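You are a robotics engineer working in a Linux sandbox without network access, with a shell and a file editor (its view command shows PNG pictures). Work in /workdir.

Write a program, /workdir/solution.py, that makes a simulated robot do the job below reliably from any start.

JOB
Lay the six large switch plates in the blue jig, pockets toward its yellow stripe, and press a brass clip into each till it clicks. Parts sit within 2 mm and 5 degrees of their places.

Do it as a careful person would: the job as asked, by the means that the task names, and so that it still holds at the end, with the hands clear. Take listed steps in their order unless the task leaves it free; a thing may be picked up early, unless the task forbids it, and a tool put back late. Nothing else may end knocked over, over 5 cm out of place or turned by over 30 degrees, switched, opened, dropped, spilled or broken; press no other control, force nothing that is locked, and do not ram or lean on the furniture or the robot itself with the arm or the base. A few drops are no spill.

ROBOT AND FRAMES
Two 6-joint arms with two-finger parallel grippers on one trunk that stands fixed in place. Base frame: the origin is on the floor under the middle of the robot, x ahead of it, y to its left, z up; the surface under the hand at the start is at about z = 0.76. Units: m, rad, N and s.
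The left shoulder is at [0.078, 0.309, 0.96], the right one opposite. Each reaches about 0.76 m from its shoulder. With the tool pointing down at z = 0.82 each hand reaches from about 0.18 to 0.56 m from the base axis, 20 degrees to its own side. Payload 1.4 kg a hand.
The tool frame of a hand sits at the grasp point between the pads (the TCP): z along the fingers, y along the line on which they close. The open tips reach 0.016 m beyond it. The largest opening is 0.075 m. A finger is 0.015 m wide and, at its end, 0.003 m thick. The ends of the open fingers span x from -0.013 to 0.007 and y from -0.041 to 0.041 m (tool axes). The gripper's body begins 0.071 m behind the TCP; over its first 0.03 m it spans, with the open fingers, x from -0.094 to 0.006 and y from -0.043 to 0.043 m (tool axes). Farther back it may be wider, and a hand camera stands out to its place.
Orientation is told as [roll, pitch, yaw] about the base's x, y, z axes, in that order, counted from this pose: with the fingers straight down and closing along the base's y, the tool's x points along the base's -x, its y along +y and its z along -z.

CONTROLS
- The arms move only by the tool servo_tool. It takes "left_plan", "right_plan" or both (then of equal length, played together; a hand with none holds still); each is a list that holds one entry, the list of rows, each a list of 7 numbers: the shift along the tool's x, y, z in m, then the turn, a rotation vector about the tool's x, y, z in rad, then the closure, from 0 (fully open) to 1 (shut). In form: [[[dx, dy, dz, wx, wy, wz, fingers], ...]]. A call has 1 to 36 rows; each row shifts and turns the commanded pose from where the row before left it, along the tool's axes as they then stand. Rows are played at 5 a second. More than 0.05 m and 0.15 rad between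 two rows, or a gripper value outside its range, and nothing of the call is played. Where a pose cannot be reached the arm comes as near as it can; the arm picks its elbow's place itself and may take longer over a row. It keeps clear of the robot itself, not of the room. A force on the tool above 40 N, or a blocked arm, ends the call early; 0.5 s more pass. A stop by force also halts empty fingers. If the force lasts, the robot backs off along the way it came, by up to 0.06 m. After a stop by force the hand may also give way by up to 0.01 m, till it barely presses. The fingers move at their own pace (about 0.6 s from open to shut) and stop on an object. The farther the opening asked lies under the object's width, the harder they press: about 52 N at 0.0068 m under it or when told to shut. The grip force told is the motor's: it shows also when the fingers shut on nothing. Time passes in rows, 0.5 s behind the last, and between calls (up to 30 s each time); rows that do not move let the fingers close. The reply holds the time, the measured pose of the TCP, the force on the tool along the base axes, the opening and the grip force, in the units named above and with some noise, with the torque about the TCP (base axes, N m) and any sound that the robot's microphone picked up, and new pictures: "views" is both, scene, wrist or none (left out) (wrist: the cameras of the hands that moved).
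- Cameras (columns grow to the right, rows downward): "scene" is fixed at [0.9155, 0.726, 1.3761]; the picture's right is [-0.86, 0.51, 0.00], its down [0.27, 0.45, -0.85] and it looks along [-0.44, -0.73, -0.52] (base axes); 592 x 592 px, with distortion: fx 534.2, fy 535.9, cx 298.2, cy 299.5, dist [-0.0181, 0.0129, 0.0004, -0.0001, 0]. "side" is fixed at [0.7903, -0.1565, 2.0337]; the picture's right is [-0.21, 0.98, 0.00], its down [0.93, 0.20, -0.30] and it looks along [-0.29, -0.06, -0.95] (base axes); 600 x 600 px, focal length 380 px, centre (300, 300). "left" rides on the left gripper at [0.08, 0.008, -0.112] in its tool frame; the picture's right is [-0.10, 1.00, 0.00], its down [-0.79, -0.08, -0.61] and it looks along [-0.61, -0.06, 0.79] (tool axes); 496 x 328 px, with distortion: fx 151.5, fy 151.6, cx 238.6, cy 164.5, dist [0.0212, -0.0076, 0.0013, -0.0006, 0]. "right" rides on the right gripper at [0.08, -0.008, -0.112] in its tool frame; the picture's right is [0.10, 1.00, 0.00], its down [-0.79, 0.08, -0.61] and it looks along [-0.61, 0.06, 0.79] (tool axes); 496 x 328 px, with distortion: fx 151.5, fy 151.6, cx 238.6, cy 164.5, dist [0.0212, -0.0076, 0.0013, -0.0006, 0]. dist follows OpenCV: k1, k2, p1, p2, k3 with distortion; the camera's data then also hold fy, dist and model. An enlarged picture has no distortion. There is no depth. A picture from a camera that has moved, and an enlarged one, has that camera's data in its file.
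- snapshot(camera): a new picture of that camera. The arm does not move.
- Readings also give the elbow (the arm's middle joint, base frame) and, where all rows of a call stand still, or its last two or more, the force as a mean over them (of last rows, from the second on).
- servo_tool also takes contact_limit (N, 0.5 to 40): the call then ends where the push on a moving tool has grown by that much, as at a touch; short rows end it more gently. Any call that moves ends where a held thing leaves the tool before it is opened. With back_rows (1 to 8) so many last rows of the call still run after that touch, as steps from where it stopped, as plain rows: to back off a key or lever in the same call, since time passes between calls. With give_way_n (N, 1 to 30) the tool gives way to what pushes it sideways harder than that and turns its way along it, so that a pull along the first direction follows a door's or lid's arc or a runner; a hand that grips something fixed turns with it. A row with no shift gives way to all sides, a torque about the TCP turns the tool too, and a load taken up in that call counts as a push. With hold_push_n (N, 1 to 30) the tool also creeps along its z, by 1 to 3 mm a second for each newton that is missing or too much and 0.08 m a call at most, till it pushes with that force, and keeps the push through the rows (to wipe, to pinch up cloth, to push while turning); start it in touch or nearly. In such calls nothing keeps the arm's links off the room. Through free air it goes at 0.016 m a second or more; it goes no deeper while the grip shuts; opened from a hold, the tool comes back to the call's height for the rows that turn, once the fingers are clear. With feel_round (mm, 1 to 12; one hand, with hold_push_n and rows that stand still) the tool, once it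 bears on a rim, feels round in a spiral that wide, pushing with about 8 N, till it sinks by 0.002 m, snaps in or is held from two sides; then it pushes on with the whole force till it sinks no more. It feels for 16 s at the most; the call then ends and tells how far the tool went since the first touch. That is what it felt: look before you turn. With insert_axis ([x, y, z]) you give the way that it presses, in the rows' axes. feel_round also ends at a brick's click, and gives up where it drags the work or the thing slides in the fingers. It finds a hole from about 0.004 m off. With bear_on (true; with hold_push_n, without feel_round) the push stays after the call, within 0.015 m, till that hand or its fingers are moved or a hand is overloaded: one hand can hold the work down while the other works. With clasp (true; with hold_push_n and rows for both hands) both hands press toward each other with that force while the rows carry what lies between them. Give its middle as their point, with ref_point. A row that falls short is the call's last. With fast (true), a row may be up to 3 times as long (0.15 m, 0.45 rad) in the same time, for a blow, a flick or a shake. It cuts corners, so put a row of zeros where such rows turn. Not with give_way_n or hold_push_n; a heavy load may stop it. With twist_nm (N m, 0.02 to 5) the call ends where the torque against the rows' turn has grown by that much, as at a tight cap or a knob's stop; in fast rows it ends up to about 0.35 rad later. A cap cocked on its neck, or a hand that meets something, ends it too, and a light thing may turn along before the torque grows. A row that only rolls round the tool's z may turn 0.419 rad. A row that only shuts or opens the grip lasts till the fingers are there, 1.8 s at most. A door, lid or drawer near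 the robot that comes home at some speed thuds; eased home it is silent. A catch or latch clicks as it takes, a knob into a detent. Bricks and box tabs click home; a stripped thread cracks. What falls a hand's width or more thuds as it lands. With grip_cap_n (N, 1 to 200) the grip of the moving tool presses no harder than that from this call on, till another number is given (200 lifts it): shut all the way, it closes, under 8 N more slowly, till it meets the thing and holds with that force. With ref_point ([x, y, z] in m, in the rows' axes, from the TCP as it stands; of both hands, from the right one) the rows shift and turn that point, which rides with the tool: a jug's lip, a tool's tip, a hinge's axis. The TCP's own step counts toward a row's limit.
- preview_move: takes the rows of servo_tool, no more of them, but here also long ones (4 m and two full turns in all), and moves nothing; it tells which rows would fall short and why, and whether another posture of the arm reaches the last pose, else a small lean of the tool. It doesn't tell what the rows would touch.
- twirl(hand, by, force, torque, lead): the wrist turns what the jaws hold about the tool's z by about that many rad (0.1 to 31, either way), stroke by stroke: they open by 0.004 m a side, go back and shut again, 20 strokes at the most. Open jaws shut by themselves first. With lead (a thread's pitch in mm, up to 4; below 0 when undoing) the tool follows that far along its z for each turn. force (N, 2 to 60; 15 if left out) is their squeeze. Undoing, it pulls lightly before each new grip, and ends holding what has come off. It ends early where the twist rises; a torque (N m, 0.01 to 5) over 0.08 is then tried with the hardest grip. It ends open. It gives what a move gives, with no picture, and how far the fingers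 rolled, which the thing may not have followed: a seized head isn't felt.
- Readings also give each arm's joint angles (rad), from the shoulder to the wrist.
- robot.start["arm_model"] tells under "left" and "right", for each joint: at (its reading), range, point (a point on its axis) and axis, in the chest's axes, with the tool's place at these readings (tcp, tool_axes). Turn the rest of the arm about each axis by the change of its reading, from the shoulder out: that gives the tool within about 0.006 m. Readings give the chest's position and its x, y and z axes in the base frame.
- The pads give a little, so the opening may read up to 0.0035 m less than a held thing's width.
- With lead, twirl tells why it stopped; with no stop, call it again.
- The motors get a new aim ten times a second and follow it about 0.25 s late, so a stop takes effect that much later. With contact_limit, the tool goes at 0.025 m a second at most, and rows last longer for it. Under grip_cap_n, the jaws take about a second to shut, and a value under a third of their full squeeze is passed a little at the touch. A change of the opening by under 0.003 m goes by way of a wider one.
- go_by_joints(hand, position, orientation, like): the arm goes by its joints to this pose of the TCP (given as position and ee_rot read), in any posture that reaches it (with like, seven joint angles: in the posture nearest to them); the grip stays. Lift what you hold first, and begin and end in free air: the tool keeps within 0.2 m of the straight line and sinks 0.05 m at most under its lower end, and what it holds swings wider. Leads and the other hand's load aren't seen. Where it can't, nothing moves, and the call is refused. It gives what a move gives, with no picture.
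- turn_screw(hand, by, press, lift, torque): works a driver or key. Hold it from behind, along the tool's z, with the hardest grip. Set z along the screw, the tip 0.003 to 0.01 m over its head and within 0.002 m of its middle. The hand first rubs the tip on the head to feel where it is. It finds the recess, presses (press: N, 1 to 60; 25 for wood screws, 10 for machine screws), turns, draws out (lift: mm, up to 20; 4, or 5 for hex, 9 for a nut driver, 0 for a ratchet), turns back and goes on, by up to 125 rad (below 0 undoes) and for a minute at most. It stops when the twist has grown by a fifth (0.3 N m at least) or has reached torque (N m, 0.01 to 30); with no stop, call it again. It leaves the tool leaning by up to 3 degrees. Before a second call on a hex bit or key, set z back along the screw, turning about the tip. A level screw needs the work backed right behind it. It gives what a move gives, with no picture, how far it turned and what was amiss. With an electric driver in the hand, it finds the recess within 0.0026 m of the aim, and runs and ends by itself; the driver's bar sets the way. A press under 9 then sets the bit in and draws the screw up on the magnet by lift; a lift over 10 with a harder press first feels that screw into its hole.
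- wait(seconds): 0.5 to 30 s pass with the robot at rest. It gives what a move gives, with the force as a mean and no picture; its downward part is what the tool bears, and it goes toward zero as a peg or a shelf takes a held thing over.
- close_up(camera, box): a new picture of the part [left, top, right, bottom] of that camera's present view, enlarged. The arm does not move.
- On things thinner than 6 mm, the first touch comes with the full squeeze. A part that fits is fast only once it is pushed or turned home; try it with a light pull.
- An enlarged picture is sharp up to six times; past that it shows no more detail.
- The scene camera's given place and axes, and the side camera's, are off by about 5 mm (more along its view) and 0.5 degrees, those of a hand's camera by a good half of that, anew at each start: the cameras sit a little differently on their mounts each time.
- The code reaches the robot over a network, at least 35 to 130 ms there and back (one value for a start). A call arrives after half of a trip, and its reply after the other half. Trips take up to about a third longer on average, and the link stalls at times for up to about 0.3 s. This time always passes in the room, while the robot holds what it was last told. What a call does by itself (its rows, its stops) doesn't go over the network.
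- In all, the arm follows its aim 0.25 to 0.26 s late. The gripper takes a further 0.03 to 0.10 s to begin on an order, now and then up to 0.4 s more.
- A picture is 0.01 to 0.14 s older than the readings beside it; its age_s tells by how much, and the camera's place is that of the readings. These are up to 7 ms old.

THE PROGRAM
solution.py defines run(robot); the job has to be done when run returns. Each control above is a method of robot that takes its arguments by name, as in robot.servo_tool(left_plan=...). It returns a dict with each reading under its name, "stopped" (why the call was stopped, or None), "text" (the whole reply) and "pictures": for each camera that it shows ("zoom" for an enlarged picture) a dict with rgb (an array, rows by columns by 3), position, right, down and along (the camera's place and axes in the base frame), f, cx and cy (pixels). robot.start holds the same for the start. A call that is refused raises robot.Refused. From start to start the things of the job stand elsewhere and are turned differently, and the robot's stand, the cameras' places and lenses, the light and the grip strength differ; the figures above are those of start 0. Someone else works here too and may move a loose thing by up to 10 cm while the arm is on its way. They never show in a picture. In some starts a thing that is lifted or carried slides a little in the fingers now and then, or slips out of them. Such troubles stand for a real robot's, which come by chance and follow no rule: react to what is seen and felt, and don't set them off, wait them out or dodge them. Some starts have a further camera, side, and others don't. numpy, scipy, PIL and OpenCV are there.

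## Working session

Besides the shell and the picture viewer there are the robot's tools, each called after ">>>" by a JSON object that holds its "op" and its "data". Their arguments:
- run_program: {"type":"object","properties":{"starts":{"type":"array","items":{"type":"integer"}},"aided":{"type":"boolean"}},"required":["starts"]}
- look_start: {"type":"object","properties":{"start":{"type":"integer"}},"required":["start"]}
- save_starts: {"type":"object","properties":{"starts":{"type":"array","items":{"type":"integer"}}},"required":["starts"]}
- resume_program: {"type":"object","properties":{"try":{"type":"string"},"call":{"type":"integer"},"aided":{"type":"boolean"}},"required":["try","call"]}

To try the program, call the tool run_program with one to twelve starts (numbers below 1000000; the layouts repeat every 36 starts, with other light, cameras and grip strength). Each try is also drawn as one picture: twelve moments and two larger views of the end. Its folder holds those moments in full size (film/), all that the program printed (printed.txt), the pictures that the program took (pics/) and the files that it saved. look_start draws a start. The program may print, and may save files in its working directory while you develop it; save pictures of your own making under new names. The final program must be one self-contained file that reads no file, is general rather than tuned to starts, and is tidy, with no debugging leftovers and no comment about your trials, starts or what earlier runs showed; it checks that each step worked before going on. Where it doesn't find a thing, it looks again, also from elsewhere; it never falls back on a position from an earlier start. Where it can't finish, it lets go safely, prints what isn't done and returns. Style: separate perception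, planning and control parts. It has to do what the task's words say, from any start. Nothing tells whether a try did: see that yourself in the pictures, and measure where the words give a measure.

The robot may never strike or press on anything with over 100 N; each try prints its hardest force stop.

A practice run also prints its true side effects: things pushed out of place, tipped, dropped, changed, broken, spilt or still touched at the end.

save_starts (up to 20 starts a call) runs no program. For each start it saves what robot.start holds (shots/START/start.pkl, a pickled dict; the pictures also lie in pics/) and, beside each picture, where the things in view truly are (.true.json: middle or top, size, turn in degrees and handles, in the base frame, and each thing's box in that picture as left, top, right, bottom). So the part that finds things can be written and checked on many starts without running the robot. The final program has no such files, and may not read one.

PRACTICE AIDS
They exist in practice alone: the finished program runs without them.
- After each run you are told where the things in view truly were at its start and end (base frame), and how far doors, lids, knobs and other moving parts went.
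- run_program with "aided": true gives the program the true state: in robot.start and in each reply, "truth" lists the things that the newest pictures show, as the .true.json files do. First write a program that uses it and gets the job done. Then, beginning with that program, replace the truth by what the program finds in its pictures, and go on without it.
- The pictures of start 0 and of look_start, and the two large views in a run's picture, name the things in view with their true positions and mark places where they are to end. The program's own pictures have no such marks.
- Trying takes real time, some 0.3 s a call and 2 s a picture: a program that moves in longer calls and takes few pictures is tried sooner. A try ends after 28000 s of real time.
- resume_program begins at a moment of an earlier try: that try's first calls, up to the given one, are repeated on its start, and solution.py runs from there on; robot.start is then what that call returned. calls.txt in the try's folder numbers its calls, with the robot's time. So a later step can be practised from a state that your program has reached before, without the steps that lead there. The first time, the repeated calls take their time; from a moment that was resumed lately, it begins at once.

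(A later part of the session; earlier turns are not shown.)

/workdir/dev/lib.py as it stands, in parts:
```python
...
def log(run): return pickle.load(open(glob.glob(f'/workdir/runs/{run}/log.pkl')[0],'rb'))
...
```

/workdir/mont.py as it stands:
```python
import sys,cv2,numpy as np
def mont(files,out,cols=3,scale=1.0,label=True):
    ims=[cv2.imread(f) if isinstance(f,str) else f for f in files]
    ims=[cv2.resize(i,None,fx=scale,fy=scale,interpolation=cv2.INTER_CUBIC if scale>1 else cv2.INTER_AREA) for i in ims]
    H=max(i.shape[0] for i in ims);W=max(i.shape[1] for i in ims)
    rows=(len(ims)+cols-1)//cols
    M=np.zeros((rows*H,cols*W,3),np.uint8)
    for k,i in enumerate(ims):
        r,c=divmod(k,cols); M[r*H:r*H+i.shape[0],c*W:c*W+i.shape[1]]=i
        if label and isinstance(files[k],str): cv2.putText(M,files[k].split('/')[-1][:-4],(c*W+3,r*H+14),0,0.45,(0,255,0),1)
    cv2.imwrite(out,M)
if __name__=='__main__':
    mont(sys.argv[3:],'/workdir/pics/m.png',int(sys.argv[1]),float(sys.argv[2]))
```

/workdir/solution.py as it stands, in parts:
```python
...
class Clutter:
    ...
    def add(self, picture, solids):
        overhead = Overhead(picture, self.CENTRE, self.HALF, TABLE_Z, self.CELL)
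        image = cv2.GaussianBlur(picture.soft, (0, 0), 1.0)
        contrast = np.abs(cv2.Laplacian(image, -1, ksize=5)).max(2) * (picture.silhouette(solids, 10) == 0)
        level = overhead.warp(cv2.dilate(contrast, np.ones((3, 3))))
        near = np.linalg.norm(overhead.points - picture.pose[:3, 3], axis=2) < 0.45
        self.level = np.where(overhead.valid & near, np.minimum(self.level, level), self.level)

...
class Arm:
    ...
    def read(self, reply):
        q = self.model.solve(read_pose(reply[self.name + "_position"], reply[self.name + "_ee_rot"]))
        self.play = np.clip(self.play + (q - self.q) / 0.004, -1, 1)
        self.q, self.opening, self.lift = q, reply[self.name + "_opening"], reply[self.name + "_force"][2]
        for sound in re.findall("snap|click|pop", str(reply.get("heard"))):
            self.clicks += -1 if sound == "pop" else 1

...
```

```bash
cd /workdir && cat > /tmp/names.py <<'E'
import ast,builtins,symtable,sys
src=open('/workdir/solution.py').read()
top=symtable.symtable(src,'s','exec')
glob={s.get_name() for s in top.get_symbols() if s.is_assigned() or s.is_imported() or s.is_namespace()}
used=set()
def walk(t):
    for s in t.get_symbols():
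        if s.is_referenced() and (s.is_global() or t is top):
            used.add(s.get_name())
            if s.get_name() not in glob and not hasattr(builtins,s.get_name()): print('undefined',s.get_name(),t.get_name())
    for c in t.get_children(): walk(c)
walk(top)
print('unused globals',sorted(glob-used))
tree=ast.parse(src)
attrs={n.attr for n in ast.walk(tree) if isinstance(n,ast.Attribute) and isinstance(n.ctx,ast.Load)}
stored={n.attr for n in ast.walk(tree) if isinstance(n,ast.Attribute) and isinstance(n.ctx,ast.Store)}
defs=set()
for c in ast.walk(tree):
    if isinstance(c,ast.ClassDef):
        for f in c.body:
            if isinstance(f,ast.FunctionDef):
                defs.add(f.name)
                if f.name not in attrs and not f.name.startswith('__'): print('unused method',c.name,f.name)
            elif isinstance(f,ast.Assign):
                for t in f.targets:
                    for n in ast.walk(t):
                        if isinstance(n,ast.Name): defs.add(n.id)
            elif isinstance(f,ast.AnnAssign): defs.add(f.target.id)
print('stored never read',stored-attrs)
own={n.attr for n in ast.walk(tree) if isinstance(n,ast.Attribute) and isinstance(n.value,ast.Name) and n.value.id in('self','arm','bench','model','part','grasp','move','handling','picture','kind','fit','job','other','overhead')}
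print('unknown attrs',own-defs-stored)
E
python3 /tmp/names.py; timeout 300 python3 dev/simplan.py 0 2 14 | tail -20
```

```text
unused globals ['lean_of']
stored never read set()
unknown attrs set()
0 14 15s R0>3 R0>1 R0>0 R0t21>5 R0>2 R0t21!6>4 | L0>5 L0t9>3 L2t18>2 R1t21>1 L2t36!5>s L2>4 L2t33!5>s R0>0 |
2 15 16s R0>0 R0>1 R0t6>2 R1t18>5 R1t18>4 R1t33!6>s R0>3 | R0t12>1 L0t15>5 L2t21>4 R3t18>3 L1t39!7>s R1>2 L0t48!12>s R0>0 |
14 13 13s R0>0 R0>4 R1>3 R3t12>1 R1t18>5 R1t33!5>s R0>2 | R0>0 L2>5 L0t12>4 R3t6>1 L2t21>3 L1t21!5>2 |
```

>>> {"op": "run_program", "data": {"starts": [6,10,12,14,15,16,18,19,20,21]}}

```text
start 6: the program ran to its end; ended at 1352 s after 549 calls; force stops 0; side effects: none; picture: runs/020_start6/film.png
truly, at the start (base frame, m): large switch plate middle [0.479, -0.108, 0.765], turned -96.0 degrees; large switch plate middle [0.435, -0.258, 0.765], turned -2.0 degrees; large switch plate middle [0.592, -0.335, 0.765], turned 63.0 degrees; large switch plate middle [0.51, -0.375, 0.765], turned -11.0 degrees; large switch plate middle [0.572, -0.102, 0.765], turned 40.0 degrees; large switch plate middle [0.515, -0.257, 0.765], turned 179.0 degrees; brass contact clip middle [0.432, 0.33, 0.766], turned -44.0 degrees; brass contact clip middle [0.526, 0.311, 0.766], turned 18.0 degrees; brass contact clip middle [0.492, 0.189, 0.766], turned 6.0 degrees; brass contact clip middle [0.615, 0.281, 0.766], turned -38.0 degrees; brass contact clip middle [0.455, 0.007, 0.766], turned 78.0 degrees; brass contact clip middle [0.561, 0.191, 0.766], turned 48.0 degrees; press lever middle [0.566, -0.721, 1.047], turned to -0.0 degrees (shut 0.0, open 95.0); microfibre cloth middle [0.307, -0.788, 0.763]
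truly, at the end (base frame, m): large switch plate middle [0.395, 0.021, 0.773], turned 0.0 degrees; large switch plate middle [0.395, -0.105, 0.773], turned 0.0 degrees; large switch plate middle [0.395, 0.063, 0.773], turned 0.0 degrees; large switch plate middle [0.395, -0.063, 0.773], turned 0.0 degrees; large switch plate middle [0.395, 0.105, 0.773], turned 0.0 degrees; large switch plate middle [0.395, -0.021, 0.773], turned 0.0 degrees; brass contact clip middle [0.404, 0.105, 0.779], turned 0.0 degrees; brass contact clip middle [0.405, -0.021, 0.779], turned 0.0 degrees; brass contact clip middle [0.404, 0.063, 0.779], turned -1.0 degrees; brass contact clip middle [0.404, -0.063, 0.779], turned 0.0 degrees; brass contact clip middle [0.404, -0.105, 0.779], turned 178.0 degrees; brass contact clip middle [0.405, 0.021, 0.779], turned -180.0 degrees; press lever middle [0.566, -0.721, 1.047], turned to -0.0 degrees (shut 0.0, open 95.0); microfibre cloth middle [0.307, -0.788, 0.763]
truly, parts that move: press lever turns from 0 (shut) to 95 (open) degrees: -0 at the start, -0 to -0 on the way, -0 at the end; press ram slides from 0 (shut) to 62 (open) mm: -0 at the start, -0 to -0 on the way, -0 at the end; probe arm turns from -48 (shut) to 0 (open) degrees: -48 at the start, -48 to -48 on the way, -48 at the end
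Setback: the plate is not under the hand.
Setback: a plate is no longer where it was.
Setback: the left arm stopped: stopped in row 5 (left hand): the held thing left the tool; the commanded pose is now the measured one.
Setback: a clip is no longer where it was.
The plate of slot 4 is not in its seat.
All six plates are in the jig with their clips clicked in.
t 1352 calls 549 cpu 236

start 10: the program ran to its end; ended at 1156 s after 514 calls; force stops 0; side effects: none; picture: runs/020_start10/film.png
truly, at the start (base frame, m): large switch plate middle [0.467, -0.164, 0.765], turned -84.0 degrees; large switch plate middle [0.433, -0.387, 0.765], turned 28.0 degrees; large switch plate middle [0.478, -0.456, 0.765], turned 26.0 degrees; large switch plate middle [0.543, -0.207, 0.765], turned -25.0 degrees; large switch plate middle [0.544, -0.542, 0.765], turned -177.0 degrees; large switch plate middle [0.585, -0.468, 0.765], turned 75.0 degrees; brass contact clip middle [0.583, 0.123, 0.766], turned -74.0 degrees; brass contact clip middle [0.429, 0.237, 0.766], turned -110.0 degrees; brass contact clip middle [0.575, 0.059, 0.766], turned 85.0 degrees; brass contact clip middle [0.552, 0.205, 0.766], turned -178.0 degrees; brass contact clip middle [0.467, -0.261, 0.766], turned -32.0 degrees; brass contact clip middle [0.515, 0.066, 0.766], turned 17.0 degrees; contact clip middle [0.522, -0.014, 0.765], turned -161.0 degrees; contact clip middle [0.513, -0.03, 0.765], turned -134.0 degrees; contact clip middle [0.542, -0.008, 0.765], turned 171.0 degrees; contact clip middle [0.526, -0.032, 0.765], turned -104.0 degrees
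truly, at the end (base frame, m): large switch plate middle [0.395, -0.037, 0.773], turned 0.0 degrees; large switch plate middle [0.395, -0.163, 0.773], turned 1.0 degrees; large switch plate middle [0.395, -0.121, 0.773], turned 0.0 degrees; large switch plate middle [0.395, 0.005, 0.773], turned 0.0 degrees; large switch plate middle [0.395, -0.205, 0.773], turned 0.0 degrees; large switch plate middle [0.395, -0.079, 0.773], turned 0.0 degrees; brass contact clip middle [0.405, -0.079, 0.779], turned 179.0 degrees; brass contact clip middle [0.404, 0.005, 0.779], turned -180.0 degrees; brass contact clip middle [0.404, -0.121, 0.779], turned 0.0 degrees; brass contact clip middle [0.404, -0.163, 0.779], turned 1.0 degrees; brass contact clip middle [0.404, -0.205, 0.779], turned 0.0 degrees; brass contact clip middle [0.405, -0.037, 0.779], turned 0.0 degrees
Setback: the plate does not go into its seat.
All six plates are in the jig with their clips clicked in.
t 1156 calls 514 cpu 154

start 12: the program ran to its end; ended at 1384 s after 570 calls; force stops 0; side effects: none; picture: runs/020_start12/film.png
truly, at the start (base frame, m): large switch plate middle [0.497, -0.047, 0.765], turned 147.0 degrees; large switch plate middle [0.437, -0.261, 0.765], turned -19.0 degrees; large switch plate middle [0.448, -0.119, 0.765], turned 156.0 degrees; large switch plate middle [0.648, -0.288, 0.765], turned 6.0 degrees; large switch plate middle [0.563, -0.134, 0.765], turned 88.0 degrees; large switch plate middle [0.554, -0.306, 0.765], turned 2.0 degrees; brass contact clip middle [0.522, 0.324, 0.766], turned 175.0 degrees; brass contact clip middle [0.411, 0.328, 0.766], turned 115.0 degrees; brass contact clip middle [0.446, 0.442, 0.766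], turned 159.0 degrees; brass contact clip middle [0.455, 0.102, 0.766], turned -94.0 degrees; brass contact clip middle [0.677, 0.269, 0.766], turned 5.0 degrees; brass contact clip middle [0.442, 0.21, 0.766], turned -168.0 degrees; contact clip middle [0.51, 0.092, 0.765], turned 129.0 degrees; contact clip middle [0.527, 0.09, 0.765], turned 106.0 degrees; contact clip middle [0.515, 0.104, 0.765], turned 108.0 degrees; contact clip middle [0.536, 0.099, 0.765], turned 109.0 degrees
truly, at the end (base frame, m): large switch plate middle [0.395, -0.013, 0.773], turned 0.0 degrees; large switch plate middle [0.395, -0.055, 0.773], turned 0.0 degrees; large switch plate middle [0.395, 0.155, 0.773], turned 0.0 degrees; large switch plate middle [0.395, 0.113, 0.773], turned 0.0 degrees; large switch plate middle [0.395, 0.071, 0.773], turned 0.0 degrees; large switch plate middle [0.395, 0.029, 0.773], turned 0.0 degrees; brass contact clip middle [0.405, -0.055, 0.779], turned -180.0 degrees; brass contact clip middle [0.404, 0.155, 0.779], turned 1.0 degrees; brass contact clip middle [0.404, 0.113, 0.779], turned -179.0 degrees; brass contact clip middle [0.404, -0.013, 0.779], turned -179.0 degrees; brass contact clip middle [0.405, 0.029, 0.779], turned 0.0 degrees; brass contact clip middle [0.404, 0.072, 0.779], turned -179.0 degrees; press lever middle [0.566, -0.671, 1.047], turned to -0.0 degrees (shut 0.0, open 95.0); microfibre cloth middle [0.308, -0.738, 0.763]; press ram middle [0.63, -0.714, 0.96], slid to -0.0 (shut 0.0, open 0.062)
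truly, parts that move: press lever turns from 0 (shut) to 95 (open) degrees: -0 at the start, -0 to -0 on the way, -0 at the end; press ram slides from 0 (shut) to 62 (open) mm: -0 at the start, -0 to -0 on the way, -0 at the end; probe arm turns from -48 (shut) to 0 (open) degrees: -48 at the start, -48 to -48 on the way, -48 at the end
Setback: the plate is not under the hand.
Setback: a plate is no longer where it was.
Setback: a plate is no longer where it was.
Setback: a plate is no longer where it was.
Setback: the clip does not sit in its seat.
Setback: the left arm stopped: stopped in row 3 (left hand): the held thing left the tool; the commanded pose is now the measured one.
All six plates are in the jig with their clips clicked in.
t 1384 calls 570 cpu 204

start 14: the program ran to its end; ended at 1090 s after 465 calls; force stops 0; side effects: none; picture: runs/020_start14/film.png
truly, at the start (base frame, m): large switch plate middle [0.506, -0.2, 0.765], turned 73.0 degrees; large switch plate middle [0.441, -0.377, 0.765], turned 11.0 degrees; large switch plate middle [0.556, -0.44, 0.765], turned -144.0 degrees; large switch plate middle [0.511, -0.514, 0.765], turned 127.0 degrees; large switch plate middle [0.504, -0.286, 0.765], turned 166.0 degrees; large switch plate middle [0.616, -0.53, 0.765], turned -117.0 degrees; brass contact clip middle [0.504, 0.107, 0.766], turned -36.0 degrees; brass contact clip middle [0.351, 0.275, 0.766], turned 140.0 degrees; brass contact clip middle [0.53, 0.149, 0.766], turned -72.0 degrees; brass contact clip middle [0.482, -0.124, 0.766], turned -34.0 degrees; brass contact clip middle [0.454, -0.047, 0.766], turned 99.0 degrees; brass contact clip middle [0.575, 0.277, 0.766], turned 144.0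 degrees; contact clip middle [0.51, -0.058, 0.765], turned 129.0 degrees; contact clip middle [0.527, -0.06, 0.765], turned 106.0 degrees; contact clip middle [0.516, -0.046, 0.765], turned 108.0 degrees; contact clip middle [0.513, -0.03, 0.765], turned -134.0 degrees
truly, at the end (base frame, m): large switch plate middle [0.395, 0.005, 0.773], turned 0.0 degrees; large switch plate middle [0.395, -0.205, 0.773], turned 0.0 degrees; large switch plate middle [0.395, -0.079, 0.773], turned 0.0 degrees; large switch plate middle [0.395, -0.121, 0.773], turned 0.0 degrees; large switch plate middle [0.395, -0.163, 0.773], turned 0.0 degrees; large switch plate middle [0.395, -0.037, 0.773], turned 0.0 degrees; brass contact clip middle [0.405, -0.037, 0.779], turned 0.0 degrees; brass contact clip middle [0.404, 0.005, 0.779], turned 180.0 degrees; brass contact clip middle [0.405, -0.121, 0.779], turned 180.0 degrees; brass contact clip middle [0.404, -0.205, 0.779], turned 0.0 degrees; brass contact clip middle [0.404, -0.163, 0.779], turned 0.0 degrees; brass contact clip middle [0.405, -0.079, 0.779], turned -180.0 degrees
Setback: the plate is not under the hand.
Setback: a plate is no longer where it was.
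All six plates are in the jig with their clips clicked in.
t 1090 calls 465 cpu 155

start 15: the program ran to its end; ended at 1418 s after 597 calls; force stops 0; side effects: none; picture: runs/020_start15/film.png
truly, at the start (base frame, m): large switch plate middle [0.548, -0.396, 0.765], turned 5.0 degrees; large switch plate middle [0.492, -0.263, 0.765], turned 23.0 degrees; large switch plate middle [0.572, -0.152, 0.765], turned 43.0 degrees; large switch plate middle [0.584, -0.049, 0.765], turned 96.0 degrees; large switch plate middle [0.57, -0.245, 0.765], turned -141.0 degrees; large switch plate middle [0.587, -0.334, 0.765], turned -104.0 degrees; brass contact clip middle [0.502, 0.309, 0.766], turned -2.0 degrees; brass contact clip middle [0.562, 0.037, 0.766], turned -76.0 degrees; brass contact clip middle [0.554, 0.375, 0.766], turned -96.0 degrees; brass contact clip middle [0.531, 0.235, 0.766], turned 140.0 degrees; brass contact clip middle [0.509, 0.024, 0.766], turned 41.0 degrees; brass contact clip middle [0.505, 0.105, 0.766], turned 173.0 degrees; microfibre cloth middle [0.357, -0.738, 0.763]; contact clip middle [0.563, 0.12, 0.765], turned -134.0 degrees; contact clip middle [0.56, 0.092, 0.765], turned 129.0 degrees; contact clip middle [0.566, 0.104, 0.765], turned 108.0 degrees
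truly, at the end (base frame, m): large switch plate middle [0.445, -0.055, 0.773], turned 0.0 degrees; large switch plate middle [0.445, 0.113, 0.773], turned 0.0 degrees; large switch plate middle [0.445, 0.071, 0.773], turned 0.0 degrees; large switch plate middle [0.445, 0.155, 0.773], turned 0.0 degrees; large switch plate middle [0.445, -0.013, 0.773], turned 0.0 degrees; large switch plate middle [0.445, 0.029, 0.773], turned 0.0 degrees; brass contact clip middle [0.454, 0.155, 0.779], turned 0.0 degrees; brass contact clip middle [0.454, 0.071, 0.779], turned 0.0 degrees; brass contact clip middle [0.454, 0.113, 0.779], turned -1.0 degrees; brass contact clip middle [0.454, 0.029, 0.779], turned 180.0 degrees; brass contact clip middle [0.455, -0.055, 0.779], turned 1.0 degrees; brass contact clip middle [0.455, -0.013, 0.779], turned 180.0 degrees; microfibre cloth middle [0.357, -0.738, 0.763]; press lever middle [0.616, -0.671, 1.047], turned to -0.0 degrees (shut 0.0, open 95.0)
truly, parts that move: press lever turns from 0 (shut) to 95 (open) degrees: -0 at the start, -0 to -0 on the way, -0 at the end; press ram slides from 0 (shut) to 62 (open) mm: -0 at the start, -0 to -0 on the way, -0 at the end; probe arm turns from -48 (shut) to 0 (open) degrees: -48 at the start, -48 to -48 on the way, -48 at the end
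Setback: the plate is not under the hand.
Setback: a plate is no longer where it was.
The plate of slot 5 is not in its seat.
All six plates are in the jig with their clips clicked in.
t 1418 calls 597 cpu 182

start 16: the program ran to its end; ended at 1153 s after 495 calls; force stops 0; side effects: none; picture: runs/020_start16/film.png
truly, at the start (base frame, m): large switch plate middle [0.48, -0.156, 0.765], turned -165.0 degrees; large switch plate middle [0.433, -0.275, 0.765], turned -8.0 degrees; large switch plate middle [0.665, -0.341, 0.765], turned 128.0 degrees; large switch plate middle [0.562, -0.243, 0.765], turned 87.0 degrees; large switch plate middle [0.558, -0.116, 0.765], turned 155.0 degrees; large switch plate middle [0.483, -0.378, 0.765], turned 89.0 degrees; brass contact clip middle [0.514, 0.245, 0.766], turned -62.0 degrees; brass contact clip middle [0.253, 0.073, 0.766], turned 144.0 degrees; brass contact clip middle [0.486, 0.413, 0.766], turned -143.0 degrees; brass contact clip middle [0.644, 0.259, 0.766], turned -124.0 degrees; brass contact clip middle [0.624, 0.3, 0.766], turned 153.0 degrees; brass contact clip middle [0.535, 0.306, 0.766], turned 80.0 degrees; steel clip dish middle [0.53, 0.075, 0.765], turned 94.0 degrees; assembled switch plate middle [0.63, -0.22, 0.762], turned 85.0 degrees; assembled switch plate middle [0.639, -0.183, 0.762], turned 85.0 degrees; assembled switch plate middle [0.624, -0.258, 0.762], turned 84.0 degrees
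truly, at the end (base frame, m): large switch plate middle [0.395, -0.021, 0.773], turned 0.0 degrees; large switch plate middle [0.395, -0.105, 0.773], turned 0.0 degrees; large switch plate middle [0.395, 0.021, 0.773], turned 0.0 degrees; large switch plate middle [0.395, 0.063, 0.773], turned 0.0 degrees; large switch plate middle [0.395, 0.105, 0.773], turned 0.0 degrees; large switch plate middle [0.395, -0.063, 0.773], turned 0.0 degrees; brass contact clip middle [0.404, 0.021, 0.779], turned 0.0 degrees; brass contact clip middle [0.404, -0.105, 0.779], turned 180.0 degrees; brass contact clip middle [0.404, 0.105, 0.779], turned 180.0 degrees; brass contact clip middle [0.404, -0.021, 0.779], turned -180.0 degrees; brass contact clip middle [0.405, -0.062, 0.78], turned 180.0 degrees; brass contact clip middle [0.404, 0.063, 0.779], turned 0.0 degrees; press lever middle [0.566, -0.721, 1.047], turned to -0.0 degrees (shut 0.0, open 95.0); microfibre cloth middle [0.307, -0.788, 0.763]
truly, parts that move: press lever turns from 0 (shut) to 95 (open) degrees: -0 at the start, -0 to -0 on the way, -0 at the end; press ram slides from 0 (shut) to 62 (open) mm: -0 at the start, -0 to -0 on the way, -0 at the end; probe arm turns from -48 (shut) to 0 (open) degrees: -48 at the start, -48 to -48 on the way, -48 at the end
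All six plates are in the jig with their clips clicked in.
t 1153 calls 495 cpu 137

start 18: the program ran to its end; ended at 1082 s after 476 calls; force stops 0; side effects: none; picture: runs/020_start18/film.png
truly, at the start (base frame, m): large switch plate middle [0.593, -0.131, 0.765], turned 102.0 degrees; large switch plate middle [0.439, -0.389, 0.765], turned -6.0 degrees; large switch plate middle [0.541, -0.299, 0.765], turned 87.0 degrees; large switch plate middle [0.459, -0.286, 0.765], turned 22.0 degrees; large switch plate middle [0.513, -0.196, 0.765], turned -87.0 degrees; large switch plate middle [0.451, -0.498, 0.765], turned 65.0 degrees; brass contact clip middle [0.44, 0.233, 0.766], turned 79.0 degrees; brass contact clip middle [0.482, -0.125, 0.766], turned 11.0 degrees; brass contact clip middle [0.64, 0.214, 0.766], turned 11.0 degrees; brass contact clip middle [0.608, -0.206, 0.766], turned 126.0 degrees; brass contact clip middle [0.49, 0.085, 0.766], turned 62.0 degrees; brass contact clip middle [0.486, 0.197, 0.766], turned 84.0 degrees; contact clip middle [0.51, -0.058, 0.765], turned 129.0 degrees; contact clip middle [0.527, -0.06, 0.765], turned 106.0 degrees; contact clip middle [0.516, -0.046, 0.765], turned 108.0 degrees; contact clip middle [0.513, -0.03, 0.765], turned -134.0 degrees
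truly, at the end (base frame, m): large switch plate middle [0.395, 0.005, 0.773], turned 0.0 degrees; large switch plate middle [0.395, -0.121, 0.773], turned 0.0 degrees; large switch plate middle [0.395, -0.205, 0.773], turned 0.0 degrees; large switch plate middle [0.395, -0.079, 0.773], turned 0.0 degrees; large switch plate middle [0.395, -0.037, 0.773], turned 0.0 degrees; large switch plate middle [0.395, -0.163, 0.773], turned 0.0 degrees; brass contact clip middle [0.404, 0.005, 0.779], turned 0.0 degrees; brass contact clip middle [0.404, -0.163, 0.779], turned 0.0 degrees; brass contact clip middle [0.404, -0.121, 0.779], turned -180.0 degrees; brass contact clip middle [0.405, -0.205, 0.779], turned 0.0 degrees; brass contact clip middle [0.405, -0.079, 0.779], turned 1.0 degrees; brass contact clip middle [0.405, -0.037, 0.779], turned 0.0 degrees
Setback: the plate is not under the hand.
Setback: a plate is no longer where it was.
All six plates are in the jig with their clips clicked in.
t 1082 calls 476 cpu 157

start 19: the program ran to its end; ended at 965 s after 434 calls; force stops 0; side effects: none; picture: runs/020_start19/film.png
truly, at the start (base frame, m): large switch plate middle [0.574, -0.344, 0.765], turned -11.0 degrees; large switch plate middle [0.433, -0.213, 0.765], turned -4.0 degrees; large switch plate middle [0.491, -0.342, 0.765], turned -16.0 degrees; large switch plate middle [0.507, -0.227, 0.765], turned 122.0 degrees; large switch plate middle [0.544, -0.077, 0.765], turned -174.0 degrees; large switch plate middle [0.553, -0.51, 0.765], turned -76.0 degrees; brass contact clip middle [0.455, 0.256, 0.766], turned 52.0 degrees; brass contact clip middle [0.308, 0.25, 0.766], turned -48.0 degrees; brass contact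 clip middle [0.501, 0.285, 0.766], turned 60.0 degrees; brass contact clip middle [0.615, 0.19, 0.766], turned -175.0 degrees; brass contact clip middle [0.497, 0.211, 0.766], turned 90.0 degrees; brass contact clip middle [0.606, 0.225, 0.766], turned -71.0 degrees; contact clip middle [0.51, 0.042, 0.765], turned 129.0 degrees; contact clip middle [0.527, 0.04, 0.765], turned 106.0 degrees; contact clip middle [0.516, 0.054, 0.765], turned 108.0 degrees; contact clip middle [0.513, 0.07, 0.765], turned -134.0 degrees
truly, at the end (base frame, m): large switch plate middle [0.395, 0.063, 0.773], turned 0.0 degrees; large switch plate middle [0.395, -0.105, 0.773], turned 0.0 degrees; large switch plate middle [0.395, -0.063, 0.773], turned 0.0 degrees; large switch plate middle [0.395, -0.021, 0.773], turned 0.0 degrees; large switch plate middle [0.395, 0.021, 0.773], turned 0.0 degrees; large switch plate middle [0.395, 0.105, 0.773], turned 0.0 degrees; brass contact clip middle [0.404, 0.105, 0.779], turned 0.0 degrees; brass contact clip middle [0.404, 0.063, 0.779], turned -1.0 degrees; brass contact clip middle [0.404, 0.021, 0.779], turned 0.0 degrees; brass contact clip middle [0.405, -0.063, 0.779], turned 180.0 degrees; brass contact clip middle [0.405, -0.021, 0.779], turned 0.0 degrees; brass contact clip middle [0.405, -0.105, 0.779], turned 180.0 degrees; press lever middle [0.566, -0.721, 1.047], turned to -0.0 degrees (shut 0.0, open 95.0); microfibre cloth middle [0.307, -0.788, 0.763]
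truly, parts that move: press lever turns from 0 (shut) to 95 (open) degrees: -0 at the start, -0 to -0 on the way, -0 at the end; press ram slides from 0 (shut) to 62 (open) mm: -0 at the start, -0 to -0 on the way, -0 at the end; probe arm turns from -48 (shut) to 0 (open) degrees: -48 at the start, -48 to -48 on the way, -48 at the end
All six plates are in the jig with their clips clicked in.
t 965 calls 434 cpu 120

start 20: the program ran to its end; ended at 2201 s after 654 calls; force stops 0; side effects: none; picture: runs/020_start20/film.png
truly, at the start (base frame, m): large switch plate middle [0.497, -0.235, 0.765], turned 8.0 degrees; large switch plate middle [0.435, -0.325, 0.765], turned 14.0 degrees; large switch plate middle [0.57, -0.351, 0.765], turned -177.0 degrees; large switch plate middle [0.459, -0.41, 0.765], turned 165.0 degrees; large switch plate middle [0.597, -0.515, 0.765], turned 140.0 degrees; large switch plate middle [0.558, -0.439, 0.765], turned -25.0 degrees; brass contact clip middle [0.309, 0.282, 0.766], turned 158.0 degrees; brass contact clip middle [0.445, 0.287, 0.766], turned 49.0 degrees; brass contact clip middle [0.466, 0.209, 0.766], turned -148.0 degrees; brass contact clip middle [0.507, 0.325, 0.766], turned 72.0 degrees; brass contact clip middle [0.44, 0.095, 0.766], turned 3.0 degrees; brass contact clip middle [0.593, 0.114, 0.766], turned -162.0 degrees; steel clip dish middle [0.53, 0.025, 0.765], turned 94.0 degrees; moulded switch plate middle [0.649, 0.096, 0.762], turned -56.0 degrees; moulded switch plate middle [0.666, 0.083, 0.767], turned -96.0 degrees; moulded switch plate middle [0.664, 0.031, 0.767], turned -148.0 degrees
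truly, at the end (base frame, m): large switch plate middle [0.395, -0.029, 0.773], turned 0.0 degrees; large switch plate middle [0.395, -0.113, 0.773], turned 0.0 degrees; large switch plate middle [0.395, -0.155, 0.773], turned 0.0 degrees; large switch plate middle [0.395, -0.071, 0.773], turned 0.0 degrees; large switch plate middle [0.395, 0.014, 0.773], turned 0.0 degrees; large switch plate middle [0.395, 0.056, 0.773], turned 0.0 degrees; brass contact clip middle [0.404, 0.014, 0.779], turned -180.0 degrees; brass contact clip middle [0.404, 0.056, 0.779], turned 0.0 degrees; brass contact clip middle [0.405, -0.029, 0.779], turned -180.0 degrees; brass contact clip middle [0.405, -0.071, 0.779], turned 0.0 degrees; brass contact clip middle [0.44, 0.095, 0.766], turned 3.0 degrees; brass contact clip middle [0.593, 0.114, 0.766], turned -162.0 degrees; steel clip dish middle [0.53, 0.025, 0.765], turned 94.0 degrees; contact clip middle [0.51, -0.008, 0.765], turned 129.0 degrees; contact clip middle [0.527, -0.01, 0.765], turned 106.0 degrees; contact clip middle [0.536, -0.001, 0.765], turned 109.0 degrees
truly, parts that move: press lever turns from 0 (shut) to 95 (open) degrees: -0 at the start, -0 to -0 on the way, -0 at the end; pliers handle turns from 0 (shut) to 17 (open) degrees: 0 at the start, 0 to 0 on the way, 0 at the end
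Setback: a clip is no longer where it was.
Setback: a clip is no longer where it was.
Setback: a clip is no longer where it was.
Setback: a clip is no longer where it was.
Setback: a clip is no longer where it was.
Setback: a clip is no longer where it was.
Setback: a clip is no longer where it was.
Setback: a clip is no longer where it was.
Setback: a clip is no longer where it was.
Setback: a clip is no longer where it was.
Setback: a clip is no longer where it was.
Setback: a clip is no longer where it was.
Setback: a clip is no longer where it was.
Setback: a clip is no longer where it was.
Setback: a clip is no longer where it was.
Setback: a clip is no longer where it was.
Setback: a clip is no longer where it was.
Setback: a clip is no longer where it was.
Setback: the clip does not stand free on the table.
Setback: a clip is no longer where it was.
Setback: a clip is no longer where it was.
Setback: a clip is no longer where it was.
Setback: a clip is no longer where it was.
Setback: a clip is no longer where it was.
Setback: a clip is no longer where it was.
Setback: a clip is no longer where it was.
Setback: a clip is no longer where it was.
h.park(arm))
                        ~~~~~~~~~~~~~~~^^^^^
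  File "solution.py", line 1499, in park
    arm.swing(park_joints(arm.side))
    ~~~~~~~~~^^^^^^^^^^^^^^^^^^^^^^^
  File "solution.py", line 1372, in swing
    self.follow([self.q + (q - self.q) * (i + 1) / count for i in range(count)])
    ~~~~~~~~~~~^^^^^^^^^^^^^^^^^^^^^^^^^^^^^^^^^^^^^^^^^^^^^^^^^^^^^^^^^^^^^^^^^
  File "solution.py", line 1367, in follow
    self.play_rows(aims, rest)
    ~~~~~~~~~~~~~~^^^^^^^^^^^^
  File "solution.py", line 1354, in play_rows
    reply = self.call(self.robot.servo_tool, **{self.name + "_plan": [rows[first:first + self.MOST_ROWS]]})
  File "solution.py", line 1318, in call
    return control(**arguments)
  File "solution.py", line 2042, in g
    if STATE['t'] > LIMIT: raise KeyError('debug time limit')
                           ^^^^^^^^^^^^^^^^^^^^^^^^^^^^^^^^^^
KeyError: 'debug time limit'

t 2201 calls 654 cpu 533

start 21: the program ran to its end; ended at 1412 s after 604 calls; force stops 0; side effects: none; picture: runs/020_start21/film.png
truly, at the start (base frame, m): large switch plate middle [0.541, -0.248, 0.765], turned -80.0 degrees; large switch plate middle [0.427, -0.231, 0.765], turned 41.0 degrees; large switch plate middle [0.597, -0.12, 0.765], turned -163.0 degrees; large switch plate middle [0.501, -0.082, 0.765], turned -113.0 degrees; large switch plate middle [0.481, -0.407, 0.765], turned -155.0 degrees; large switch plate middle [0.647, -0.333, 0.765], turned 84.0 degrees; brass contact clip middle [0.44, 0.26, 0.766], turned -17.0 degrees; brass contact clip middle [0.514, 0.239, 0.766], turned 93.0 degrees; brass contact clip middle [0.597, 0.264, 0.766], turned -46.0 degrees; brass contact clip middle [0.455, -0.002, 0.766], turned 21.0 degrees; brass contact clip middle [0.548, 0.251,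 0.766], turned -77.0 degrees; brass contact clip middle [0.642, 0.347, 0.766], turned 22.0 degrees; press lever middle [0.566, -0.721, 1.047], turned to -0.0 degrees (shut 0.0, open 95.0); microfibre cloth middle [0.307, -0.788, 0.763]
truly, at the end (base frame, m): large switch plate middle [0.395, 0.021, 0.773], turned 0.0 degrees; large switch plate middle [0.395, -0.105, 0.773], turned 0.0 degrees; large switch plate middle [0.395, 0.063, 0.773], turned 0.0 degrees; large switch plate middle [0.395, 0.105, 0.773], turned 0.0 degrees; large switch plate middle [0.395, -0.063, 0.773], turned 0.0 degrees; large switch plate middle [0.395, -0.021, 0.773], turned 0.0 degrees; brass contact clip middle [0.404, 0.105, 0.779], turned 0.0 degrees; brass contact clip middle [0.404, -0.021, 0.779], turned 0.0 degrees; brass contact clip middle [0.405, -0.063, 0.779], turned 0.0 degrees; brass contact clip middle [0.405, -0.105, 0.779], turned 0.0 degrees; brass contact clip middle [0.404, 0.063, 0.779], turned 180.0 degrees; brass contact clip middle [0.404, 0.021, 0.779], turned 0.0 degrees; press lever middle [0.566, -0.721, 1.047], turned to -0.0 degrees (shut 0.0, open 95.0); microfibre cloth middle [0.307, -0.788, 0.763]
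truly, parts that move: press lever turns from 0 (shut) to 95 (open) degrees: -0 at the start, -0 to -0 on the way, -0 at the end; press ram slides from 0 (shut) to 62 (open) mm: -0 at the start, -0 to -0 on the way, -0 at the end; probe arm turns from -48 (shut) to 0 (open) degrees: -48 at the start, -48 to -48 on the way, -48 at the end
Setback: the plate does not sit in its seat.
All six plates are in the jig with their clips clicked in.
t 1412 calls 604 cpu 252
```

```bash
cd /workdir && cp -r src src_v5 && cat dev/lib.py dev/show.py dev/trace.py && python3 dev/trace.py 020_start20 | cut -c1-170 | awk 'NR>20' | grep -v "^ *[0-9]* *[0-9]* *approach" | tail -130 | head -90
```

```text
import sys,pickle,glob; sys.path.insert(0,'/workdir')
from mont import mont
for p in ['a_head','b_see','c_plan','d_ctl','e_job']: exec(open(f'/workdir/src/{p}.py').read())
np.set_printoptions(precision=3,suppress=True,linewidth=200)
def DBG(*a,**k): pass
def log(run): return pickle.load(open(glob.glob(f'/workdir/runs/{run}/log.pkl')[0],'rb'))
def pic(d):
    p=Picture(dict(rgb=cv2.imdecode(d['png'],1),f=d['f'],cx=d['centre'][0]+.5,cy=d['centre'][1]+.5),d['pose']); p.hidden=cv2.imdecode(d['hidden'],0); return p
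def draw(p,items=(),k=1,text=''):
    im=cv2.resize(p.rgb[...,::-1],None,fx=k,fy=k,interpolation=cv2.INTER_CUBIC)
    cs,_=cv2.findContours(cv2.resize(p.hidden,None,fx=k,fy=k),cv2.RETR_LIST,cv2.CHAIN_APPROX_NONE); cv2.drawContours(im,cs,-1,(0,160,0),1)
    for edges,pose in items:
        mid=(edges[:,:3]+edges[:,3:6])/2; s=carry(inverse(pose),p.pose[:3,3])-mid; sh=(s*edges[:,6:9]).sum(1)>edges[:,9]*np.linalg.norm(s,axis=1)
        for a,b in p.project(carry(pose,edges[sh,:6].reshape(-1,2,3))):
            cv2.line(im,tuple((((a*.7+b*.3+.5)*k-.5)*16).astype(int)),tuple((((a*.3+b*.7+.5)*k-.5)*16).astype(int)),(0,0,255),1,cv2.LINE_AA,4)
    cv2.putText(im,text,(4,14),0,0.45,(0,0,0),3);cv2.putText(im,text,(4,14),0,0.45,(0,255,255),1)
    return im
TR=pickle.load(open('/workdir/dev/truth.pkl','rb'))
exec(open('/workdir/dev/lib.py').read())
# usage: show.py run tags first last cols
run=sys.argv[1]; tags=sys.argv[2].split(','); a=int(sys.argv[3]); b=int(sys.argv[4]); cols=int(sys.argv[5]) if len(sys.argv)>5 else 3
ims=[]
K={'plate':PLATE,'clip':CLIP}
for e in log(run):
    if 'picture' in e and (e['tag'] in tags or tags==['all']) and a<=e['call']<=b:
        p=pic(e['picture']); items=[]; t=f"{e['call']} {e['tag']}"
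        edges=e['edges'] if 'edges' in e else K[e['kind']].edges if 'kind' in e else None
        for f in ([e['fit']] if e.get('fit') else [])+list(e.get('fits',[])):
            items.append((K[f['kind']].edges if 'kind' in f else edges,f['pose'])); t+=' %.2f/%.2f'%(f['score'],f['seen'])
        ims.append(draw(p,items,1,t+' '+str(e.get('note',''))))
print(len(ims)); mont(ims[:15],'pics/m.png',cols,1)
exec(open('/workdir/dev/lib.py').read())
run=sys.argv[1]; a=int(sys.argv[2]) if len(sys.argv)>2 else 0; b=int(sys.argv[3]) if len(sys.argv)>3 else 1e9
def f(v,n=1): return '['+' '.join(f'{x:.{n}f}' for x in np.ravel(v))+']'
for e in log(run):
    if not a<=e['call']<=b: continue
    t=e['tag']; p=f"{e['call']}"
    if t=='touch': print(p,'touch tip',f(e['tip']*1e3),'model',f(e['by_model']*1e3),'F',e['lift'],'%.2f'%e['fit']['score'])
    elif t=='cal': print(p,'cal',e['misses'])
    elif t=='move': g=e['grasp']; print(f"\n{p} t{e['t']:.0f} {e['kind']} {e['arm'][0]} q{g[0]} t{g[1]/DEG:.0f} a{g[2]*1e3:.0f} g{g[3]*1e3:.1f} {f(e['pose'][:3,3],3)}>{e['slot'] if e['slot'] is not None else f(e['goal'][:2,3],2)}",end=' ')
    elif t=='approach': print('a'+f(e['miss']*1e3)+('q%.2f'%e['q'][2] if e['attempt']==0 else ''),end=' ')
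    elif t=='hover': print(f"hov {e['fit']['score']:.2f}{f(step_between(e['was'],e['fit']['pose'])[:3]*1e3)}",end=' ')
    elif t=='grip': print(f"grip{f(e['miss'][:3]*1e3)} o{(e['opening']-e['width'])*1e3:.1f}",end=' ')
    elif t=='held': d=step_between(e['was'],e['fit']['pose'])*1e3; print(f"h{e['fit']['score']:.2f}"+(f(d[:3])+f(d[3:],0) if abs(d[:3]).max()>1 or abs(d[3:]).max()>25 else ''),end=' ')
    elif t=='track': d=step_between(e['was'],e['fit']['pose'])*1e3; print((f"j{e['fit']['score']:.2f}"+f(d[:3])+' ') if abs(d[:3]).max()>1.5 or e['fit']['score']<0.8 else '',end='')
    elif t=='inserted': print(f"IN{f(e['off'][:3])}"+('click' if e['clicked'] else ''),end=' ')
    elif t=='press': print(f"p{e['depth']*1e3:.0f}:{e['lift']:.0f}N"+('click' if e['clicked'] else ''),end=' ')
    elif t=='inspect': print(f"insp{e['fit']['score']:.2f}{f(e['off'][:3])}{f(e['off'][3:],0)}",end=' ')
    elif t=='setback': print(f"\n  {p} SETBACK {e['text']}",end=' ')
    elif t=='call' and 'text' in e['r']:
        x=[l for l in e['r']['text'].split('\n') if l and not l.startswith(('left_','right_','chest','t:','left joints','right joints','stops so far')) and 'picture' not in l and e['n']!='close_up']
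        if x: print('<'+p+' '+' '.join(x)[:110]+'>',end=' ')
print()
  431 SETBACK a clip is no longer where it was 
  441 SETBACK a clip is no longer where it was 
  451 SETBACK a clip is no longer where it was 
  461 SETBACK a clip is no longer where it was 
  471 SETBACK a clip is no longer where it was 
  481 SETBACK a clip is no longer where it was 
  492 SETBACK a clip is no longer where it was 
  502 SETBACK a clip is no longer where it was 
  512 SETBACK a clip is no longer where it was 
  522 SETBACK a clip is no longer where it was 
  532 SETBACK a clip is no longer where it was 
  542 SETBACK a clip is no longer where it was 
  552 SETBACK a clip is no longer where it was 
560 t1632 clip r q1 t21 a0 g8.0 [0.444 0.093 0.760]>1 hov 0.90[-1.3 -4.1 0.5] a[-1.4 1.1 -2.6]q-0.73 
  566 SETBACK the clip does not stand free on the table 
  576 SETBACK a clip is no longer where it was 
  588 SETBACK a clip is no longer where it was 
  600 SETBACK a clip is no longer where it was 
  608 SETBACK a clip is no longer where it was 
  614 SETBACK a clip is no longer where it was 
  626 SETBACK a clip is no longer where it was 
  641 SETBACK a clip is no longer where it was 
  653 SETBACK a clip is no longer where it was 
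```

```bash
cd /workdir && cat > /tmp/ex.py <<'E'
exec(open('/workdir/dev/lib.py').read())
run=sys.argv[1]; a=int(sys.argv[2]); b=int(sys.argv[3])
for e in log(run):
    if a<=e['call']<=b:
        if e['tag']=='examine': print(e['call'],'t%.0f'%e['t'],'close' if e['close'] else 'far',e['point'][:2],e['askew'],[(f['kind'][0],*map(float,np.round(f['pose'][:3,3],3)),int(f['score'])) for f in e['fits']])
        elif e['tag'] in('setback',): print(e['call'],e['text'])
        elif e['tag']=='move': print(e['call'],'MOVE',e['kind'],e['pose'][:3,3],e['slot'])
        elif e['tag']=='floor': print(e['call'],'floor',e['rise'],e['z'])
E
python3 /tmp/ex.py 020_start20 370 462 | cut -c1-200;  python3 /tmp/ex.py 020_start20 550 600 | cut -c1-200
```

```text
377 t886 close [0.443 0.094] None []
379 t888 close [0.443 0.094] None []
379 a clip is no longer where it was
383 t907 far [0.443 0.094] None [('c', 0.442, 0.093, 0.76, 0)]
387 t926 close [0.442 0.093] None []
389 t929 close [0.442 0.093] None []
389 a clip is no longer where it was
393 t948 far [0.442 0.093] None [('c', 0.596, 0.113, 0.759, 0), ('c', 0.443, 0.095, 0.76, 0)]
397 t968 close [0.443 0.095] None []
399 t971 close [0.443 0.095] None []
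399 a clip is no longer where it was
403 t990 far [0.443 0.095] None [('c', 0.443, 0.093, 0.76, 0)]
407 t1009 close [0.443 0.093] None []
409 t1012 close [0.443 0.093] None []
409 a clip is no longer where it was
414 t1032 far [0.443 0.093] None [('c', 0.442, 0.093, 0.76, 0)]
418 t1051 close [0.442 0.093] None []
420 t1055 close [0.442 0.093] None []
420 a clip is no longer where it was
425 t1075 far [0.442 0.093] None [('c', 0.595, 0.113, 0.759, 0), ('c', 0.443, 0.094, 0.76, 0)]
429 t1095 close [0.443 0.094] None []
431 t1098 close [0.443 0.094] None []
431 a clip is no longer where it was
435 t1117 far [0.443 0.094] None [('c', 0.443, 0.094, 0.76, 0)]
439 t1136 close [0.443 0.094] None []
441 t1139 close [0.443 0.094] None []
441 a clip is no longer where it was
445 t1158 far [0.443 0.094] None [('c', 0.442, 0.093, 0.76, 0)]
449 t1177 close [0.442 0.093] None []
451 t1181 close [0.442 0.093] None []
451 a clip is no longer where it was
455 t1201 far [0.442 0.093] None [('c', 0.595, 0.113, 0.759, 0), ('c', 0.443, 0.095, 0.76, 0)]
459 t1220 close [0.443 0.095] None []
461 t1223 close [0.443 0.095] None []
461 a clip is no longer where it was
550 t1592 close [0.443 0.095] None []
552 t1595 close [0.443 0.095] None []
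552 a clip is no longer where it was
556 t1614 far [0.443 0.095] None [('c', 0.443, 0.094, 0.76, 0)]
560 t1632 close [0.443 0.094] None [('c', 0.444, 0.093, 0.76, 0)]
560 MOVE clip [0.444 0.093 0.76 ] 1
565 floor 0.006719536958940564 0.760513556232508
566 the clip does not stand free on the table
570 t1655 close [0.443 0.089] clip [('c', 0.432, 0.091, 0.774, 1), ('c', 0.449, 0.093, 0.772, 1)]
574 t1693 close [0.449 0.093] clip [('c', 0.442, 0.094, 0.76, 0)]
576 t1696 close [0.449 0.093] clip [('c', 0.442, 0.093, 0.76, 0)]
576 a clip is no longer where it was
578 t1700 far [0.449 0.093] clip [('c', 0.595, 0.112, 0.759, 0), ('c', 0.443, 0.095, 0.76, 0)]
582 t1742 close [0.443 0.095] clip [('c', 0.438, 0.091, 0.774, 1), ('c', 0.426, 0.084, 0.774, 1)]
586 t1778 close [0.426 0.084] clip [('c', 0.442, 0.094, 0.76, 0)]
588 t1781 close [0.426 0.084] clip [('c', 0.443, 0.093, 0.76, 0)]
588 a clip is no longer where it was
590 t1785 far [0.426 0.084] clip [('c', 0.443, 0.094, 0.76, 0)]
594 t1804 close [0.443 0.094] clip [('c', 0.427, 0.084, 0.774, 1)]
596 t1823 close [0.443 0.094] clip [('c', 0.435, 0.087, 0.779, 1)]
598 t1845 close [0.427 0.084] clip [('c', 0.446, 0.082, 0.779, 1), ('c', 0.435, 0.088, 0.768, 1)]
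600 t1864 close [0.427 0.084] clip [('c', 0.446, 0.079, 0.776, 1), ('c', 0.428, 0.047, 0.776, 1)]
600 a clip is no longer where it was
```

```bash
cd /workdir && python3 dev/show.py 020_start20 examine,hover 377 390 3 && cp pics/m.png pics/m1.png && python3 dev/show.py 020_start20 examine,hover 560 600 3
```

```text
5
14
```

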